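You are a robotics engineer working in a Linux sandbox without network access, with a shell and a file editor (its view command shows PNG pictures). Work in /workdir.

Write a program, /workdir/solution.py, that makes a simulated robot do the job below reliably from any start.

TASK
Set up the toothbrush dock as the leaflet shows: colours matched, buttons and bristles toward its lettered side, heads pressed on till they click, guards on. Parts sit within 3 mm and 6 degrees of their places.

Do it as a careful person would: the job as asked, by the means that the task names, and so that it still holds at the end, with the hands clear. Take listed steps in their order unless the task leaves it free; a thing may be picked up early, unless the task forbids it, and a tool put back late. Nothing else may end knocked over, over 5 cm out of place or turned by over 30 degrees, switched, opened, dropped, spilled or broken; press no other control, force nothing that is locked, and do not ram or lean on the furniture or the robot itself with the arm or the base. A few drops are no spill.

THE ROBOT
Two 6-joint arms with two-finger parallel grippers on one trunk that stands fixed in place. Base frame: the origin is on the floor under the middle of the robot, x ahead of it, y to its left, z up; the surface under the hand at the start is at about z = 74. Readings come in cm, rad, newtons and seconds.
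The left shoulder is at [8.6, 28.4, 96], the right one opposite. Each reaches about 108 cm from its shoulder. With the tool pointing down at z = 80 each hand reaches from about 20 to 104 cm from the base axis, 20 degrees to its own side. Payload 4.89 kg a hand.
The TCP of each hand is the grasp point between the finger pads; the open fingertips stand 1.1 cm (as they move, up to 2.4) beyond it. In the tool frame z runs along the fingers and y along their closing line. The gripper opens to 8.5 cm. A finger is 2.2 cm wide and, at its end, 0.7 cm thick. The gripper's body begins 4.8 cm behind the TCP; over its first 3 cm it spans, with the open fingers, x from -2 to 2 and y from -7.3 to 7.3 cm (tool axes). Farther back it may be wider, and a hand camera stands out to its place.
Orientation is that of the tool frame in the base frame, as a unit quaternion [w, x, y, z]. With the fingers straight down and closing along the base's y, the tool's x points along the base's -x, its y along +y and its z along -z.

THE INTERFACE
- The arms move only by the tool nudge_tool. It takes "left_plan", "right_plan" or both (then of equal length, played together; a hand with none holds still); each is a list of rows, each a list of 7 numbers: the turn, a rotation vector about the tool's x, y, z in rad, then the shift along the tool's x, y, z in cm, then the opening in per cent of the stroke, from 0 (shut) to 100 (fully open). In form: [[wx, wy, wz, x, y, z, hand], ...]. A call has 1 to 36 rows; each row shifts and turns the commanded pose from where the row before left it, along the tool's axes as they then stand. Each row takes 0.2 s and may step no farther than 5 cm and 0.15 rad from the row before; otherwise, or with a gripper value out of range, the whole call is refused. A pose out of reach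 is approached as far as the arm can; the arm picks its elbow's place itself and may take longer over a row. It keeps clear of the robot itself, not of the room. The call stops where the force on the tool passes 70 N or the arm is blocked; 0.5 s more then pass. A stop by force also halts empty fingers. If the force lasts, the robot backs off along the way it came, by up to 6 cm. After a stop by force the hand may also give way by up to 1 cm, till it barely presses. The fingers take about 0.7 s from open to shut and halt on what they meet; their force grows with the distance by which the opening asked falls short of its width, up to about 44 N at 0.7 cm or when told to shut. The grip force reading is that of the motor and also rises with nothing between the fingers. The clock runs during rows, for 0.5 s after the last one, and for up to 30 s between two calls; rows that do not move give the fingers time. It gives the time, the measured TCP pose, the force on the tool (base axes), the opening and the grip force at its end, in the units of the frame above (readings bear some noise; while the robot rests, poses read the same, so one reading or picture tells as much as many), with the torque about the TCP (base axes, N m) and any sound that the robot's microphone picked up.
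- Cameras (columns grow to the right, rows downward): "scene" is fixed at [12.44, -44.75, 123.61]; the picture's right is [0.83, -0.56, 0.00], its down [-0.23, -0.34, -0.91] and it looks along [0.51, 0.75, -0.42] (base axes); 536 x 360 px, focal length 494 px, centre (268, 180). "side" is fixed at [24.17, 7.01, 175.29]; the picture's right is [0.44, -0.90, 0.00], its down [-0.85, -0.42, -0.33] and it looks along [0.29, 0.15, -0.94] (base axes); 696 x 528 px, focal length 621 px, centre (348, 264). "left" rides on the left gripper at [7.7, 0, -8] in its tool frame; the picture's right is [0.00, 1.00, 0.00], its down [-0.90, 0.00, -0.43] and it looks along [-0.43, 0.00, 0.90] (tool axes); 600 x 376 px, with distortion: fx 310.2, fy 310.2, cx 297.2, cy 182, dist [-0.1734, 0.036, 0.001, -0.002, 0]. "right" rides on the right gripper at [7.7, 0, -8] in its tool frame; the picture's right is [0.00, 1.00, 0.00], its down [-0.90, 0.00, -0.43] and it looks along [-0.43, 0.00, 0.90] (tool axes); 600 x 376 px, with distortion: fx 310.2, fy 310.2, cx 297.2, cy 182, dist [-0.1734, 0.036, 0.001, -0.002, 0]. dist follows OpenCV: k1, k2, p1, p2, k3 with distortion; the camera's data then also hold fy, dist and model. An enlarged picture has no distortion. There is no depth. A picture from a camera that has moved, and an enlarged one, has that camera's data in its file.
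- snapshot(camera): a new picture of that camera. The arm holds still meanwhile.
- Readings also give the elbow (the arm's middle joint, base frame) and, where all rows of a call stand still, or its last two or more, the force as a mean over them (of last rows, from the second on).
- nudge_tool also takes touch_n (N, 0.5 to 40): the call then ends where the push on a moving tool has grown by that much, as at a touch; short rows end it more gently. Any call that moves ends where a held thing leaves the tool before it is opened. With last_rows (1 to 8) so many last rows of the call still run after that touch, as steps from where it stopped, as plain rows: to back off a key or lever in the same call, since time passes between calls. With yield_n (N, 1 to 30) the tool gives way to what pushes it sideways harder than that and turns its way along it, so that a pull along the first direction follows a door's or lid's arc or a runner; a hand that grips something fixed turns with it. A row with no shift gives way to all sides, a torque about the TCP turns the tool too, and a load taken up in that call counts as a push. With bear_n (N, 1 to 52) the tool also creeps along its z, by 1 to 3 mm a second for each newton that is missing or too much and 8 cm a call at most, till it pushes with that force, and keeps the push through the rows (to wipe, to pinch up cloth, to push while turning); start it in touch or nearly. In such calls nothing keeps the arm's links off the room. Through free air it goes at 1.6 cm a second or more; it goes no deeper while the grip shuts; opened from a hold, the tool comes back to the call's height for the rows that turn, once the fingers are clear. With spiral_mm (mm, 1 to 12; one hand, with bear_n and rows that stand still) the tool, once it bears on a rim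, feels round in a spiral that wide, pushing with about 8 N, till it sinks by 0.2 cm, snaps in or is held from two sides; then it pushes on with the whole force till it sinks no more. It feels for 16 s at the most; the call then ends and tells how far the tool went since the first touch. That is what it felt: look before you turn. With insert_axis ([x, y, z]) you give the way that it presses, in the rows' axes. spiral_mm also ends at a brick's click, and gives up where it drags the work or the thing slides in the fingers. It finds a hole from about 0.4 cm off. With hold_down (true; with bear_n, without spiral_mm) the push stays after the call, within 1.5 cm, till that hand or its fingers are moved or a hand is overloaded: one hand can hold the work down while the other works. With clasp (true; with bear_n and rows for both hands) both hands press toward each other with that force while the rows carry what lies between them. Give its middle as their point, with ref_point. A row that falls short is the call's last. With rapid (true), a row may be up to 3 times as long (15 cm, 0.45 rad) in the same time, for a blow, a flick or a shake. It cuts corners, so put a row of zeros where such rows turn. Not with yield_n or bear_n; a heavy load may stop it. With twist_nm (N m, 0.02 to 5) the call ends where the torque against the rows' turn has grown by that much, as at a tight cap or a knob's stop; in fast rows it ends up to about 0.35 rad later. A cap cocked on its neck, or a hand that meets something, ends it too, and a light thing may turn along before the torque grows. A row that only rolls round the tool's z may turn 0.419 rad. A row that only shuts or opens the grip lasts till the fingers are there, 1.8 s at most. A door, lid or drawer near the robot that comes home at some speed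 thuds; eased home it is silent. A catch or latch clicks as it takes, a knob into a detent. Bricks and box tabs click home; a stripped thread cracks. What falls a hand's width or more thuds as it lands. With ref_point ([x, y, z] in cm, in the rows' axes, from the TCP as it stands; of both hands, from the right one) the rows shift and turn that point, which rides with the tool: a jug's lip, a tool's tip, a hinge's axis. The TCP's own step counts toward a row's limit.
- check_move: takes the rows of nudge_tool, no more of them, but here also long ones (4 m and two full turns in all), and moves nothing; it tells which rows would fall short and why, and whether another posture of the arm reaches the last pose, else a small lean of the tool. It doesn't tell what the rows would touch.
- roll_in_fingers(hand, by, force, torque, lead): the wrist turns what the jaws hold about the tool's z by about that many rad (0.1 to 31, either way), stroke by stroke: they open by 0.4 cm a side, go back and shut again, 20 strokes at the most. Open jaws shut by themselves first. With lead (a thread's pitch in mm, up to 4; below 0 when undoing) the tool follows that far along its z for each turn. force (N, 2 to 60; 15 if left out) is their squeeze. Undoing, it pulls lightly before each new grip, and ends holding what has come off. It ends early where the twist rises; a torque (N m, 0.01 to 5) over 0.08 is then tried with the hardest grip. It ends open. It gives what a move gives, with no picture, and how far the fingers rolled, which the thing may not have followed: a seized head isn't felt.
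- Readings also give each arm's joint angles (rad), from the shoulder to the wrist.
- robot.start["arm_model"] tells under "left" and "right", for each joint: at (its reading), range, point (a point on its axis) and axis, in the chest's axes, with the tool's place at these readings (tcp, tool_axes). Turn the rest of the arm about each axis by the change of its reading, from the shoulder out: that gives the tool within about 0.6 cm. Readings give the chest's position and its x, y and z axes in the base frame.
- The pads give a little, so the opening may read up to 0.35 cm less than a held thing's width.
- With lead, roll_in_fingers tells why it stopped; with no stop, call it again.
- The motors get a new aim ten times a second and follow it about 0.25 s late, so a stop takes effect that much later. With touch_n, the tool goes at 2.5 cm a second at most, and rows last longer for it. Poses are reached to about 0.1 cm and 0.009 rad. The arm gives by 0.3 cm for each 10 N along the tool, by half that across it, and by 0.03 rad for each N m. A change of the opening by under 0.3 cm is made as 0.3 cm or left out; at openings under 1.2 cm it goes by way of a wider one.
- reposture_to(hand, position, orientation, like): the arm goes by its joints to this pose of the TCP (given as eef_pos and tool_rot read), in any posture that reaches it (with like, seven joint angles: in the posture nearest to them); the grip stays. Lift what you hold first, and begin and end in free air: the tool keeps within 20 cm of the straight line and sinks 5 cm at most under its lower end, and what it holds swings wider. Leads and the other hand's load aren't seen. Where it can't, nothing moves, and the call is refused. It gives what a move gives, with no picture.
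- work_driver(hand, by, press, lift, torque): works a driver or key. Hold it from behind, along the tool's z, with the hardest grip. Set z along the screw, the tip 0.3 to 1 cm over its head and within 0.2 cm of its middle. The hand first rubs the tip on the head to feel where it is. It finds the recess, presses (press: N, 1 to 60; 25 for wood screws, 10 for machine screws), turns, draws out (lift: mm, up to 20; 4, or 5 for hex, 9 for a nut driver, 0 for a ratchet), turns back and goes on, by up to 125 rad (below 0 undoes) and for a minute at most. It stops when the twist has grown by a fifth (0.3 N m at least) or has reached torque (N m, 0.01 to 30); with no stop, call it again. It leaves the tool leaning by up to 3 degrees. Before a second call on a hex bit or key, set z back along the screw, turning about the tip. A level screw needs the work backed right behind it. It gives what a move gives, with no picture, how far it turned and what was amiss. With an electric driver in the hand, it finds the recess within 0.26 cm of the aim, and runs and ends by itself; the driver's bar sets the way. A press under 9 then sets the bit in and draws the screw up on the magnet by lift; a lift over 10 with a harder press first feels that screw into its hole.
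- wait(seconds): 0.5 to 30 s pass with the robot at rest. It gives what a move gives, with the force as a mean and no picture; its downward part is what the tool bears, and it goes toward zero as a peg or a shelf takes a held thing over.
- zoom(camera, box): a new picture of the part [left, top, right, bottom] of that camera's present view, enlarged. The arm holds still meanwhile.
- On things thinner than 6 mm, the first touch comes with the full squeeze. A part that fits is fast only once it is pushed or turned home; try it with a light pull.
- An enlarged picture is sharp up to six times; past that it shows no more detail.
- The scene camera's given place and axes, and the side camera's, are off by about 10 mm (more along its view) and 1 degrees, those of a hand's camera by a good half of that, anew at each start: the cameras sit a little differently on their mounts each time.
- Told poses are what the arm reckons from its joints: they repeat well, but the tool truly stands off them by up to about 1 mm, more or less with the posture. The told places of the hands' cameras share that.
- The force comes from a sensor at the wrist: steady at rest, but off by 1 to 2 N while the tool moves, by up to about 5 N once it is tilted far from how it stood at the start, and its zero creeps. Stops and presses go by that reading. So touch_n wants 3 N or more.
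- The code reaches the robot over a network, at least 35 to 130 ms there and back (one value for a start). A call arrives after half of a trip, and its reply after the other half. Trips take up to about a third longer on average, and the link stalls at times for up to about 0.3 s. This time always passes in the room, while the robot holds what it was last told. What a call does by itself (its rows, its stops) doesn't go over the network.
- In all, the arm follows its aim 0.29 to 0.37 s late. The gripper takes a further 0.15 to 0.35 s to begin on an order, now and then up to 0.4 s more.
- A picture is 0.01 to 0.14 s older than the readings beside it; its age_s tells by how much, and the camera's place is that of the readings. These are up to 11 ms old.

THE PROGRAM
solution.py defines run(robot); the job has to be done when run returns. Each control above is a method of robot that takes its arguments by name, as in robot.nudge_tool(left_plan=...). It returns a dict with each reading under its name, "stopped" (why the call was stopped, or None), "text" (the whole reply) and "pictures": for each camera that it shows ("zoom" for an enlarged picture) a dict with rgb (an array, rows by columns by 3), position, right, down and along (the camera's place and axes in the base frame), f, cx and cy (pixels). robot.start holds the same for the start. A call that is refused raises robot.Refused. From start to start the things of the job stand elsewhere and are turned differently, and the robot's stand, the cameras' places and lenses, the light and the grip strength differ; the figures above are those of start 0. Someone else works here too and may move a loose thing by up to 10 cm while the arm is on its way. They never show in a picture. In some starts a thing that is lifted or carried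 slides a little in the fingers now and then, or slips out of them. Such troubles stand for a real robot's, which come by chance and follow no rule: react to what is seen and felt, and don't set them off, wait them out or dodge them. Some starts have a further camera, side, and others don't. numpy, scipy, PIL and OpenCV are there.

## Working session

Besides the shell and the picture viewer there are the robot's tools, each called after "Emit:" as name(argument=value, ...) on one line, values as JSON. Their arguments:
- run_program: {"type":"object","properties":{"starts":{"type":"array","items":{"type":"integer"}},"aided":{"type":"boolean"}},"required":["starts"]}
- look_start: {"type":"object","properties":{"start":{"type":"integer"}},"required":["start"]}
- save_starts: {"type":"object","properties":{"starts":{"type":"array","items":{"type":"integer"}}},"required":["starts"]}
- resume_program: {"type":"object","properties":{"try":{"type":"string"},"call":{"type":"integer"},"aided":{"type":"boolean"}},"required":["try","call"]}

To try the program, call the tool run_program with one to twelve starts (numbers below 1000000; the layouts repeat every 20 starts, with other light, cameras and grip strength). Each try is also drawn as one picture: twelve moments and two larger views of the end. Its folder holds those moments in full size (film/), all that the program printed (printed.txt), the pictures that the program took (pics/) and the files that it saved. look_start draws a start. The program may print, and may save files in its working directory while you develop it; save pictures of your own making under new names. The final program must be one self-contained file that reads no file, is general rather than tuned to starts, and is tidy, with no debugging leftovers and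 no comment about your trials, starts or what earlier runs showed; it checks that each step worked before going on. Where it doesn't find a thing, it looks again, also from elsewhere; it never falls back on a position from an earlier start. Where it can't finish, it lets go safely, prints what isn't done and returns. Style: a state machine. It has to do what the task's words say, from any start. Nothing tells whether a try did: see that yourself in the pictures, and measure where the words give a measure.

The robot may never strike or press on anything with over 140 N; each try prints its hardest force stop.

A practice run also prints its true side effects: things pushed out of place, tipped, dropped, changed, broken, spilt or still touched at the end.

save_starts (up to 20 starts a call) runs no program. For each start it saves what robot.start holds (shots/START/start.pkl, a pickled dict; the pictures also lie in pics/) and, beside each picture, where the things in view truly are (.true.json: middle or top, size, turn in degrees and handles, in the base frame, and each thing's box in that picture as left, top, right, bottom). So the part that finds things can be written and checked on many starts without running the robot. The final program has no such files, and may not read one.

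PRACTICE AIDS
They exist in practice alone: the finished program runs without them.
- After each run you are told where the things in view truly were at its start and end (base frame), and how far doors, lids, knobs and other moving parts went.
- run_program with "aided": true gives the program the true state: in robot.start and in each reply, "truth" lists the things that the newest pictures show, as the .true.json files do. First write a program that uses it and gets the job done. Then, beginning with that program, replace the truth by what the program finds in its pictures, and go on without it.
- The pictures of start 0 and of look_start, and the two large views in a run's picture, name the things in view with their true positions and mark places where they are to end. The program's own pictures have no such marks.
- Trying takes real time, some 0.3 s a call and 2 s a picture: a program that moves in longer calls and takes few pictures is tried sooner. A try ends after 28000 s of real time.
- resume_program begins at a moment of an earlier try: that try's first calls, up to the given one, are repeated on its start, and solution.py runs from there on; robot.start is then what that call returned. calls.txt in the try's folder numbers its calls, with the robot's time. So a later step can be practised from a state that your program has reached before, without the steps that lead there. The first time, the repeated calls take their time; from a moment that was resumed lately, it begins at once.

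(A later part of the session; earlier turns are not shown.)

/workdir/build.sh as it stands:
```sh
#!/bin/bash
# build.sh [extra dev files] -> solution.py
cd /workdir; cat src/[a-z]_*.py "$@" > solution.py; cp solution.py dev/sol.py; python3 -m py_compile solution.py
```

```bash
cd /workdir && cat src/i*.py
```

```text
# ----------------------------------------------------------------------------------------- job

SURVEY_HEIGHT = 108
SURVEY_PLACES = ((47, -5), (47, 15), (47, 35), (47, 55), (63, 55), (63, 35), (63, 15), (63, -5))
SURVEY_CHANGES = ((0, 0, 180), (-3, 10, 140), (-3, -8, 220))  # shift and bearing, from survey to survey
CALIBRATION_VIEWS = ((180, 30), (90, 55), (90, 5), (-90, 5), (-90, 55), (180, 55), (30, 30))
DOCK_TOP = block((-5, 5), (-14, 14), (0, 0))
# A part that touches no higher than this above its seat has found its way on.
ENTERED = {"handle": 1.2, "ring": 0.45, "head": 1.65, "guard": 0.7}
MOST_TROUBLES, MOST_PICKS = 14, 36


def around(points, margin):
    return block(*np.c_[points.min(0) - margin, points.max(0) + margin])


def unseen_side(part, views):
    """Bearings from which a part has yet to be seen to know which way it faces; or None."""
    if part.lying:
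        sides, within = [part.pose[:3, 2], -part.pose[:3, 2]], 40
    else:
        sides, within = [part.pose[:3, 0]] if part.kind == "handle" else [], 45
    seen = np.array([unit((view.camera[:3, 3] - part.middle)[:2]) for view in views])
    for side in sides:
        if (seen @ unit(side[:2])).max() < np.cos(np.radians(within)):
            return [np.degrees(np.arctan2(side[1], side[0])) + angle for angle in range(-30, 31, 15)]
    return None


class Job:
    """The state machine. Each state does one thing, checks it and gives the next state."""

    def __init__(self, robot):
        self.robot, self.arm, self.bench = robot, Arm(robot), Bench()
        self.eye = Eye(robot, self.arm)
        self.calibrated, self.overview, self.counts = False, None, Counter()
        self.grasp, self.goal, self.faults = None, None, []

    def run(self):
        state = self.start
        while state:
            try:
                state = state()
            except (Trouble, self.robot.Refused) as trouble:
                print(f"{state.__name__}: {trouble}")
                self.counts["troubles"] += 1
                endings = {self.give_up: self.let_down, self.let_down: self.finish, self.finish: None}
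                state = endings.get(state, self.recover)

    # Moving and looking

    @property
    def held(self):
        return self.bench.held

    @property
    def load(self):
        return balls_of(self.held.kind, self.held.pose) if self.held else None

    def go(self, goal, *spared, **caution):
        """Goes to a pose over the top of things; the caution applies to the last stretch."""
        tool, bench = self.arm.aim, self.bench
        below = tool[2, 3] - self.held.at(tool @ self.held.pose).floor if self.held else 0
        safe = bench.table + (25 if bench.step in ("head", "guard") else 18.5) + max(below, 2.4)
        stops, room = route(tool, goal, self.arm.gap, bench.space(*spared), safe, self.load)
        if room < -0.5:
            raise Trouble("there is no clear way")
        for goals, options in ((stops[:-1], {}), (stops[-1:], caution)) if caution else ((stops, {}),):
            self.arm.move(*goals, step=3 if self.held else 4, **options)

    def look_from(self, points, look, bearings):
        """The view of some points from the best of the bearings, with its bearing; or None."""
        options = viewpoints((points.min(0) + points.max(0)) / 2, look, bearings, self.eye.mount, self.arm.gap,
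                             self.bench.space(), self.load)
        if not options:
            return None
        self.go(options[0][2])
        return self.eye.picture(points, self.held), options[0][1]

    def look_twice(self, points, look, bearing=None):
        """Two views of some points from different sides; the first from about the bearing, if it can be."""
        if bearing is None:
            bearing = SURVEY_CHANGES[(self.counts["surveys"] - 1) % len(SURVEY_CHANGES)][2]
        first = (self.look_from(points, look, bearing + np.r_[-40:41:20])
                 or self.look_from(points, look, bearing + np.r_[60:301:20]))
        if not first:
            return []
        view, bearing = first
        second = (self.look_from(points, look, bearing + np.r_[60:121:20, -120:-59:20])
                  or self.look_from(points, look, bearing + np.r_[30, -30, 150, -150]))
        return [view, second[0]] if second else [view]

    def inspect(self, guess, reach, heights, bearing=None):
        """Looks closely for a part about the guess. Gives the part and the views of it, or None."""
        look, margin = Look(21, (35, 25, 45, 55)), 2.3
        if guess.kind in STANDS and guess.lying:
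            look, margin = Look(28, (30, 20, 40), 17), 3.0
        elif guess.kind == "handle":
            look, margin = Look(27, (45, 38, 55)), 1.2
        points = around(guess.points, margin)
        views, others = self.look_twice(points, look, bearing), self.bench.neighbours(guess)
        for _ in range(4):
            match = views and recognise(guess, views, reach, heights, others)
            if not match or not match.good:
                return None
            part = match.part
            if part.colour and colour_seen(part, views, others) != part.colour:
                return None
            bearings = unseen_side(part, views)
            seen = bearings and self.look_from(points, look._replace(slants=(50, 40)), bearings)
            if not seen:
                break
            views.append(seen[0])
        return part, views

    def measure_held(self, view, points, trusted):
        """Finds how the part lies in the fingers. Gives whether it does, and whether it seemed to have moved.

        What lies behind the part can pass for its edge, so a change has to show against a second background.
        """
        view.held = None
        match, moved = in_fingers(self.held, self.grasp.height, [view], trusted)
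        doubted = not trusted and (moved or match.edges < 0.5)
        if doubted:
            start = self.arm.aim
            self.arm.move(shift(z=5) @ start, step=1.5)
            second = self.eye.picture(points + 5 * UP)
            second.told = view.told
            self.arm.move(start, step=1.5, touch_n=8)
            match, moved = in_fingers(self.held, self.grasp.height, [view, second])
        view.held = self.held.at(inv(view.tool) @ match.part.pose)
        if moved and match.good:
            self.bench.held = view.held
        return match.good, doubted

    def measure_seat(self, view):
        """Finds the seat for the held part from what it is to go on."""
        kind, socket = self.held.kind, self.goal.socket
        base = self.bench.dock if kind == "handle" else self.bench.seat("head" if kind == "guard" else "handle", socket)
        others = [part for part in self.bench.fitted if apart(part, self.goal.part) > 1]
        if kind == "head":
            base.kind = "ringed handle"
        play = SLIDING * (1, 1, 1, 1, 1, 1e-3 if kind in ("ring", "head") else 0.02)
        above = self.goal.part.floor - (3 if kind in ("ring", "head") else 5.3)
        match = locate([base], [view], 0.7, (0,), play, others=others, above=above)
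        if not match.good:
            raise Trouble(f"the {base} is not where it was")
        return match.part.pose @ inv(base.pose) @ self.goal.part.pose

    def line_up(self, aside):
        """Brings the held part right over its seat. Gives the tool's height once it is seated, or None."""
        trusted = False
        for _ in range(4):
            base = self.goal.part.pose[:3, 3] + [(0, 0, -1.5), (0, 0, 2.4)]
            points = np.vstack([around(placed(self.arm.pose, self.held.points), 0.8), around(base, 1.8)])
            view = self.eye.picture(points, self.held)
            found, doubted = self.measure_held(view, points, trusted)
            if not found:
                return None
            trusted, pose = trusted or doubted, view.tool @ view.held.pose
            seat = self.measure_seat(view)
            wanted = frame(HOVER * UP + aside * unit(view.tool[:3, 0] * (1, 1, 0))) @ seat
            error = untwist(inv(wanted) @ pose)
            if norm(error[:2]) < 0.07 and norm(error[3:]) < 0.025:
                break
            self.arm.move(wanted @ inv(pose) @ self.arm.aim, step=1, touch_n=8)
        return (seat @ inv(view.held.pose))[2, 3]

    def examine(self, place):
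        """Looks at a place in the dock and notes it as done if its part sits there. Gives what was found."""
        seat = self.bench.seat(*place)
        tall = seat.kind == "handle"
        found = self.inspect(seat, 0.6, (0, 0.7, 1.4, 2.1), heading(seat.pose) if tall else None)
        if found and sits(found[0], seat, 0.27, min((2 if tall else 3.5) + self.counts[place], 5.5)):
            self.bench.settle(place)
        return found

    def touch_down(self):
        """Lowers the held part till it touches. Gives how high above the table that seems to be."""
        def height():
            return self.held.at(self.arm.pose @ self.held.pose).floor - self.bench.table

        self.arm.lower(height() + 2.5)
        return height()

    def dock_at(self, guess):
        """The dock as two closer views show it about the guess, or None."""
        views = self.look_twice(placed(guess.pose, DOCK_TOP), Look(36, (25, 15, 35)))
        level = shift(z=self.bench.table + DOCK_HEIGHT - guess.pose[2, 3]) @ guess.pose
        guesses = [guess.at(level @ turn("z", angle)) for angle in range(-10, 11, 2)]
        fitted = [part.at(level @ inv(self.bench.dock.pose) @ part.pose) for part in self.bench.fitted]
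        for reach in (1.2, 3.5) if views else ():
            match = locate(guesses, views, reach, (0,), SLIDING, others=fitted)
            if match.edges > 0.7:
                return match.part
        return None

    def let_go(self):
        """Opens the fingers and draws them up clear of the part."""
        part = self.held.at(self.arm.pose @ self.held.pose)
        self.arm.grip(self.grasp.gap)
        self.bench.held = None
        rise = max(part.points[:, 2].max() + 4 - self.arm.aim[2, 3], 4)
        self.arm.move(shift(z=rise) @ self.arm.aim, step=1.2)
        return part

    # States

    def start(self):
        self.arm.park_other()
        return self.survey

    def survey(self):
        """Looks over the whole table, each time from other places."""
        dx, dy, bearing = SURVEY_CHANGES[self.counts["surveys"] % len(SURVEY_CHANGES)]
        self.counts["surveys"] += 1
        self.arm.withdraw(SURVEY_HEIGHT, self.bench.cabinet)
        views = []
        for x, y in SURVEY_PLACES:
            self.arm.move(shift(x + dx, y + dy, SURVEY_HEIGHT) @ turn("z", bearing) @ DOWN, step=4)
            views.append(self.eye.picture(held=self.held))
        self.overview = Survey(views)
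        return self.find_dock if self.calibrated else self.calibrate

    def calibrate(self):
        """Looks at the dock from all round, to learn its place and how the camera sits on the hand."""
        bench = self.bench
        self.eye.balance(self.overview.views)
        bench.dock = next(iter(self.overview.docks()), None)
        if not bench.dock:
            raise Trouble("the dock is not in sight")
        bench.chart(self.overview)
        looks = [self.look_from(placed(bench.dock.pose, DOCK_TOP), Look(27, (slant,)), bearing + np.r_[0, -20, 20])
                 for bearing, slant in CALIBRATION_VIEWS]
        views = [seen[0] for seen in looks if seen]
        bench.guesses.clear()
        if len(views) < 4 or self.eye.calibrate(bench.dock, views) > 0.05:
            self.eye.error = np.eye(4)
            raise Trouble("the views of the dock do not agree")
        self.calibrated = True
        bench.table, bench.cabinet = bench.dock.pose[2, 3] - DOCK_HEIGHT, bench.dock.pose[0, 3] + 21
        bench.chart(self.overview)
        return self.take_stock

    def find_dock(self):
        """Finds the dock where it was last seen, or else where the survey suggests."""
        dock = next(filter(None, map(self.dock_at, [self.bench.dock, *self.overview.docks()])), None)
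        if not dock:
            raise Trouble("the dock is not found")
        self.bench.dock = dock
        self.bench.chart(self.overview)
        return self.carry if self.held else self.check

    def measure_dock(self):
        dock = self.dock_at(self.bench.dock)
        if not dock:
            raise Trouble("the dock is not where it was")
        self.bench.dock = dock
        return self.check

    def take_stock(self):
        """Looks closely at the places where the parts for the present step may be."""
        bench = self.bench
        if not bench.step:
            return self.review
        for key in [key for key in bench.wanted if key[0] == bench.step]:
            guesses = bench.guesses[key]
            while guesses and bench.wanted[key]:
                found = self.inspect(guesses[0][1], 1.3, (-0.3, 0, 0.3))
                del guesses[0]
                if found:
                    bench.add(*found)
        if not bench.loose:
            raise Trouble(f"no {bench.step} is found")
        return self.choose

    def choose(self):
        self.counts["picks"] += 1
        if self.counts["picks"] > MOST_PICKS:
            return self.give_up
        self.grasp = self.bench.best_grasp()
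        if not self.grasp:
            raise Trouble(f"no {self.bench.step} can be reached")
        return self.approach

    def approach(self):
        """Comes over the chosen part and makes sure that it is still there."""
        _, part, tool, gap, rise, _ = self.grasp
        self.arm.grip(gap)
        self.go(shift(z=rise) @ tool, part, touch_n=8)
        view = self.eye.picture(around(part.points, 1.5))
        above = part.floor + 2.5 if part.kind == "handle" and part.upright else -np.inf
        play = SLIDING * (1, 1, 1, 1, 1, 1e-3 if part.kind == "ring" else 0.05)
        match = locate([part], [view], 0.5, (0,), play, others=self.bench.neighbours(part), above=above)
        if not match.good:
            self.bench.failed.append(tool)
            del self.bench.loose[part]
            raise Trouble(f"the {part} is not where it was")
        tool = frame(match.part.middle - part.middle) @ tool
        part.pose = match.part.pose
        self.arm.move(shift(z=rise) @ tool @ inv(view.tool) @ self.arm.aim, step=1)
        return self.pick

    def pick(self):
        _, part, tool, gap, rise, height = self.grasp
        if self.arm.lower(rise, step=0.5) and self.arm.pose[2, 3] > tool[2, 3] + 0.3:
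            self.bench.failed.append(tool)
            self.arm.move(shift(z=rise) @ self.arm.aim, step=1)
            return self.choose
        self.arm.grip(0)
        held = squared(part.at(inv(self.eye.picture().tool) @ part.pose), height)
        if abs(self.arm.gap - np.ptp(held.section(height)[:, 1])) > 0.35:
            self.bench.failed.append(tool)
            self.arm.grip(gap)
            raise Trouble(f"the fingers did not close on the {part}")
        self.bench.held, self.goal = held, None
        del self.bench.loose[part]
        self.arm.move(shift(z=3) @ self.arm.aim, step=0.5)
        self.arm.move(shift(z=rise - 3) @ self.arm.aim, step=1.5)
        self.counts["misses"] = 0
        return self.carry

    def carry(self):
        """Takes the held part over its place, or else over a bare spot where it can be grasped anew."""
        bench, held, part, gap = self.bench, self.held, self.grasp.part, self.grasp.gap
        self.goal = self.counts["misses"] < 2 and bench.best_goal(bench.socket_goals(part), held, gap)
        self.goal = self.goal or bench.best_goal(bench.rest_goals(part), held, gap)
        if not self.goal:
            raise Trouble(f"there is no place for the {held}")
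        self.go(shift(z=HOVER) @ self.goal.part.pose @ inv(held.pose), touch_n=8)
        return self.insert if self.goal.socket else self.put_down

    def insert(self):
        """Lowers the part onto its seat, by sight and then by touch; tries a little aside if it does not enter."""
        kind = self.held.kind
        for aside in (0, 0, 0.15, -0.15, 0.3, -0.3):
            seated, start = self.line_up(aside), self.arm.aim
            if seated is None:
                break
            touched = self.arm.lower(self.arm.pose[2, 3] - seated + 1.5, touch=8 if kind == "head" else 4)
            if touched and self.arm.pose[2, 3] - seated < ENTERED[kind]:
                return self.press if kind == "head" else self.release
            self.arm.move(start, step=1)
        self.counts["misses"] += 2
        return self.carry

    def press(self):
        """Presses a head on till it clicks."""
        if self.arm.press(55):
            self.bench.settle(("head", self.goal.socket))
            self.let_go()
            return self.take_stock
        self.counts["misses"] += 1
        self.arm.move(shift(z=HOVER) @ self.arm.aim, step=0.5)
        return self.carry

    def release(self):
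        place = self.held.kind, self.goal.socket
        self.bench.tried.add(place)
        self.counts[place] += 1
        self.let_go()
        self.examine(place)
        return self.take_stock if place in self.bench.done else self.measure_dock

    def put_down(self):
        """Sets the part on the table, to be grasped anew; if something is in the way there, tries elsewhere."""
        start = self.arm.aim
        if self.touch_down() > 1.4 and self.counts["misses"] < 4:
            self.counts["misses"] = max(self.counts["misses"], 2) + 1
            self.bench.bare *= away_from([self.goal.part.middle], 6)
            self.arm.move(start, step=1)
            return self.carry
        part = self.let_go()
        self.bench.guess(part.at(shift(z=self.bench.table - part.floor) @ part.pose))
        return self.take_stock

    def check(self):
        """Looks at the parts whose place in the dock is in doubt; those that sit badly count as loose again."""
        for place in sorted(self.bench.tried):
            found = self.examine(place)
            if found and place not in self.bench.done:
                self.bench.tried.discard(place)
                self.bench.add(*found)
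        return self.take_stock

    def review(self):
        """Looks over the finished brushes, since work on one part may have moved another."""
        bench, self.faults = self.bench, []
        self.counts["reviews"] += 1
        for socket in COLOURS:
            seats = [bench.seat(kind, socket) for kind in STEPS]
            upper = placed(seats[0].pose, block((-1.5, 1.5), (-1.5, 1.5), (7.5, 22.7)))
            views = self.look_twice(upper, Look(26, (50, 42, 58)), heading(bench.dock.pose))
            for seat in seats if views else []:
                others = [part for part in bench.fitted if part.kind != seat.kind or apart(part, seat) > 1]
                play = LEVEL * (1, 1, 1, 1, 1, 1e-3 if seat.kind in ("ring", "head") else 1)
                match = locate([seat], views, 0.4, (0,), play, others=others, above=bench.dock.pose[2, 3])
                if not (match.good and sits(match.part, seat, 0.3, 6)):
                    self.faults.append((seat.kind, socket))
        if self.counts["reviews"] == 1 and any(kind == "guard" for kind, _ in self.faults):
            bench.doubt({place for place in self.faults if place[0] == "guard"})
            return self.check
        return self.finish

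    def recover(self):
        """Takes note of what the hand still holds, and begins again with a look round."""
        bench, self.arm.aim = self.bench, self.arm.pose
        if self.held:
            self.arm.grip(0)
        if self.held and self.arm.gap < 0.3:
            doubtful = {place for place in bench.done if place[0] == self.held.kind != "head"}
            if self.goal and self.goal.socket:
                doubtful.add((self.held.kind, self.goal.socket))
            bench.doubt(doubtful)
            bench.held = None
        if not self.held and self.arm.opening == 0:
            self.arm.grip(3)
        return self.survey if self.counts["troubles"] < MOST_TROUBLES else self.give_up

    def give_up(self):
        """Takes whatever the hand holds over a bare spot."""
        if self.held:
            bench, part = self.bench, self.held.at(self.arm.pose @ self.held.pose)
            self.arm.withdraw(SURVEY_HEIGHT, bench.cabinet)
            goal = bench.best_goal(bench.rest_goals(part), self.held, self.grasp.gap)
            if goal:
                self.go(shift(z=HOVER) @ goal.part.pose @ inv(self.held.pose), touch_n=8)
        return self.let_down

    def let_down(self):
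        if self.held:
            self.touch_down()
            self.let_go()
        return self.finish

    def finish(self):
        """Tells what is not done and takes the hand clear."""
        for kind, socket in sorted({*self.bench.missing, *self.faults}):
            print(f"Not done: the {kind} at the {socket} socket is not in its place.")
        self.arm.withdraw(SURVEY_HEIGHT + 4, self.bench.cabinet)
        return None


def run(robot):
    Job(robot).run()
```

```bash
cd /workdir && cat dev/debug.py dev/inject.py dev/s.py && ./build.sh && (timeout 250 python3 dev/t5.py no 0 3 6 7 9 12 > /tmp/a.txt 2>&1 & timeout 250 python3 dev/t5.py drop 3 6 8 10 > /tmp/b.txt 2>&1; wait); tail -n 30 /tmp/a.txt | cut -c1-220; tail -n 30 /tmp/b.txt | cut -c1-220
```

```text
# ---- development hooks
import pickle, time, os, traceback
np.set_printoptions(precision=2, suppress=True, linewidth=200)
DBG = dict(n=0, calls=0, job=None)
def _draw(view, parts, text, **kw):
    im = np.clip(view.raw * view.eye.gains * 230, 0, 255).astype('u1').copy()
    for p in parts:
        for u in view.project(outline(p, view, .1, **kw).points):
            cv2.circle(im, (int(u[0] * 8), int(u[1] * 8)), 6, (255, 0, 0) if p.colour != 'orange' else (0, 0, 255), -1, cv2.LINE_AA, 3)
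    cv2.putText(im, text, (4, 18), 0, .55, (255, 0, 255), 2); return im
def _pose(P):
    return f"{P[:3,3]} y{heading(P):.1f} t{np.degrees(np.arccos(np.clip(P[2,2],-1,1))):.1f}"
def _pack(v): return (dict(rgb=v.raw,f=v.f,cx=v.centre[0],cy=v.centre[1],position=v.told[:3,3],right=v.told[:3,0],down=v.told[:3,1],along=v.told[:3,2]),v.gap,None if v.held is None else (v.held.kind,v.held.colour,v.held.pose))
def _truth(p):
    T = [t for t in DBG.get('truth', []) if p.kind in t['name'].split()[-1]]
    if not T: return ''
    c = p.middle - (0, 0, 1.8) * np.array(p.kind == 'dock'); t = min(T, key=lambda t: norm(np.array(t['centre']) - c))
    return f" | T{np.array(t['centre'])-c} y{t['yaw']-90:.0f} t{t['tilt']}"
def _note(tag, guess, views, m, extra, **kw):
    DBG['n'] += 1; n = DBG['n']; e = DBG['job'].eye
    print(f"   #{n} {tag} {m.part} {_pose(m.part.pose)} d{(m.part.middle-guess.middle)} e{m.edges:.2f} ev{m.evidence:.0f}{'' if m.good else ' BAD'}{_truth(m.part)}")
    cv2.imwrite(f"f{n:03d}.jpg", np.hstack([_draw(v, [m.part], f"{n} {tag}", **kw) for v in views])[:, :, ::-1])
    pickle.dump(dict(tag=tag, guess=(guess.kind, guess.colour, guess.pose), pose=m.part.pose, views=[_pack(v) for v in views], eye=(e.mount, e.error, e.gains),
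                     others=[(p.kind, p.colour, p.pose) for p in kw.get('others', ())], extra=extra), open(f"f{n:03d}.pkl", 'wb'))
_locate, _recognise = locate, recognise
def locate(guesses, views, reach, heights, play, basis=None, **o):
    import sys
    m = _locate(guesses, views, reach, heights, play, basis, **o); who = sys._getframe(1).f_code.co_name
    if who in ('approach', 'measure_seat', 'dock_at', 'review'):
        _note(who, guesses[0], views, m, (reach, heights, play, basis, o.get('above')), **o)
    return m
def recognise(guess, views, reach, heights, others):
    m = _recognise(guess, views, reach, heights, others); _note('recognise', guess, views, m, (reach, heights), others=others); return m
class Counted:
    def __init__(s, r): s.r = r; s.start = r.start; s.Refused = r.Refused
    def __getattr__(s, k):
        def f(**kw):
            DBG['calls'] += 1; r = getattr(s.r, k)(**kw)
            if 'truth' in r and r.get('pictures'): DBG['truth'] = r['truth']
            if r.get('heard'): print('   heard', r['heard'], r['left_eef_pos'], r['left_force'])
            if r['stopped']: print('   stop', r['stopped'][:75], r['left_eef_pos'], r['left_force'])
            return r
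        return f
def _save(job, name):
    b = job.bench; P = lambda p: p and (p.kind, p.colour, p.pose)
    pickle.dump(dict(state=name, done=b.done, tried=b.tried, dock=P(b.dock), table=b.table, stands=[P(s) for s in b.stands], eye=(job.eye.mount, job.eye.error, job.eye.gains, job.eye.pictures, job.eye.lens),
                     aim=job.arm.aim, opening=job.arm.opening, held=P(job.held), calibrated=job.calibrated), open(f"s{DBG['calls']:04d}.pkl", 'wb'))
def _wrap(name):
    f = getattr(Job, name)
    def g(self):
        print(f"[{DBG['calls']} t{self.arm.reply['time_s']:.0f} cpu{time.process_time():.0f}] {name}")
        if name in ('take_stock', 'recover'): _save(self, name)
        r = f(self)
        if name == 'choose' and self.grasp: q = self.grasp; print(f"   {q.part} cost {q.cost:.1f} gap {q.gap:.1f} tool {_pose(q.tool@DOWN)} rel {(inv(q.tool)@q.part.pose)[:3,3]}")
        if name == 'pick' and self.held: print(f"   gap {self.arm.gap} held {_pose(DOWN@self.held.pose)}")
        if name == 'carry' and self.goal: print(f"   to {self.goal.socket} {_pose(self.goal.part.pose)} cost {self.goal.cost:.1f}")
        if name == 'calibrate': print('   ', untwist(self.eye.error), _pose(self.bench.dock.pose))
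        if name == 'survey':
            e = self.eye; pickle.dump(([_pack(v) for v in self.overview.views], (e.mount, e.error, e.gains), self.bench.done), open(f"survey{self.counts['surveys']}.pkl", 'wb'))
        return r
    g.__name__ = name; setattr(Job, name, g)
for _n in 'start survey find_dock calibrate measure_dock take_stock choose approach pick carry insert press release put_down check review recover give_up let_down finish'.split(): _wrap(_n)
_in = in_fingers
def in_fingers(held, height, views, trusted=False):
    m, slid = _in(held, height, views, trusted); view = views[0]
    _note('SLID' if slid else 'held', held.at(view.tool @ held.pose), views, m, held.pose)
    print('       in tool', _pose(DOWN @ inv(view.tool) @ m.part.pose)); return m, slid
_lu = Job.line_up
def _line(self, aside):
    r = _lu(self, aside); print('   seated tool', r); return r
Job.line_up = _line
def run(robot):
    job = DBG['job'] = Job(Counted(robot))
    if 'HOOK' in globals(): HOOK(job)
    job.run()


def HOOK(job):
    seed = int(abs(sum(job.robot.start['left_joint angles'])) * 1000) + int(job.robot.start['pictures']['scene']['rgb'][::50, ::50].sum())
    rng = np.random.default_rng(seed); arm = job.arm; play = arm.play
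    plan = {k: (int(rng.integers(4)), rng.uniform(0, 1)) for k in INJECT}; print('   inject plan', plan)
    def hooked(poses, **o):
        import sys
        names = [sys._getframe(i).f_code.co_name for i in (1, 2, 3)]
        h = job.held
        if h and h.kind in plan and names == ['move', 'go', 'carry'] and sum(k == h.kind for k, _ in job.bench.done) >= plan[h.kind][0]:
            share = plan.pop(h.kind)[1]; n = max(int(share * len(poses)), 1)
            play(poses[:n], **o); print('   INJECTED drop of', h, 'at', h.at(arm.pose @ h.pose).middle)
            arm.opening = 100 * (arm.gap + 0.6) / STROKE
            play((list(poses[n:n + 4]) + [poses[-1]] * 4)[:4]); arm.grip(0)
            return 'the held thing left the tool (injected)'
        return play(poses, **o)
    arm.play = hooked
INJECT = ('handle', 'ring', 'head', 'guard')
import sys,glob,re
# short summary of runs: s.py 015 [pattern]
for r in sorted(glob.glob(f'/workdir/runs/{sys.argv[1]}*')):
    L=open(r+'/printed.txt').read().split('\n'); st=[l for l in L if l.startswith('[')]
    cnt=lambda n:sum(l.endswith('] '+n) for l in st)
    print('==',r.split('/')[-1],st[-1] if st else '','picks',cnt('pick'),'surveys',cnt('survey'),'lineups',sum('seated tool' in l for l in L))
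    for i,l in enumerate(L):
        if l and not l.startswith(('[',' ')) or 'BAD' in l or 'SLID' in l or ('heard' in l and 'snap' not in l) or l.endswith(('put_down','give_up')) or ('stop' in l and 'as much as' not in l) or l.startswith('  File'):
            print('  ',i,re.sub(r'\s+',' ',l)[:165])
0 ha2/L-5 gu2/L-5 gu2/L-5 23
3 ha2/L5 gu1/L-5 24
6 ha1/L-5 24
7 ha2/L-5 [he carry0.2 z108 in3,0] [he carry0.2 z108 in5,0] he2/L5 [he carry0.2 z108 in6,0] he2/L10 [he carry0.2 z108 in6,0] [gu carry0.2 z104 in3,0] [gu carry0.2 z104 in1,0] gu3/L-5 23
9 ha2/L-5 [he carry0.2 z108 in3,0] [he carry0.2 z108 in6,0] 23
12 ha2/L-5 [he carry0.2 z108 in3,0] gu1/L-5 24
3 ha2/L-5 ha36/L-45>up ri42/L30>up he55>lie he35/L-45>up gu1/L-5 [to-1.0] gu62/L-30>lie [gu carry-1.0 z102 in0,0] gu35/L35>up 33
6 ha38/L-45>up ri53>lie ri35/L-55>up he54>lie [he carry2.0 z102 in1,0] he35/L-45>up gu37/L-55>up [gu carry-0.2 z102 in0,0] gu5/L20 34
8 ha46/L30>up ri37/L35>up [he carry0.2 z108 in1,0] he37/L35>up gu1/L-5 gu2/L-5 gu43/L35>up 28
10 ha2/L-5 ha41/L-45>up ri38/L35>up he59>lie he37/L-45>up [to-0.2] [he carry-0.2 z108 in0,0] gu56/L-55>lie gu38/L35>up [to-0.2] [gu carry-0.2 z104 in0,0] 39
```

```bash
cd /workdir && ./build.sh dev/debug.py && echo ok
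```

```text
ok
```

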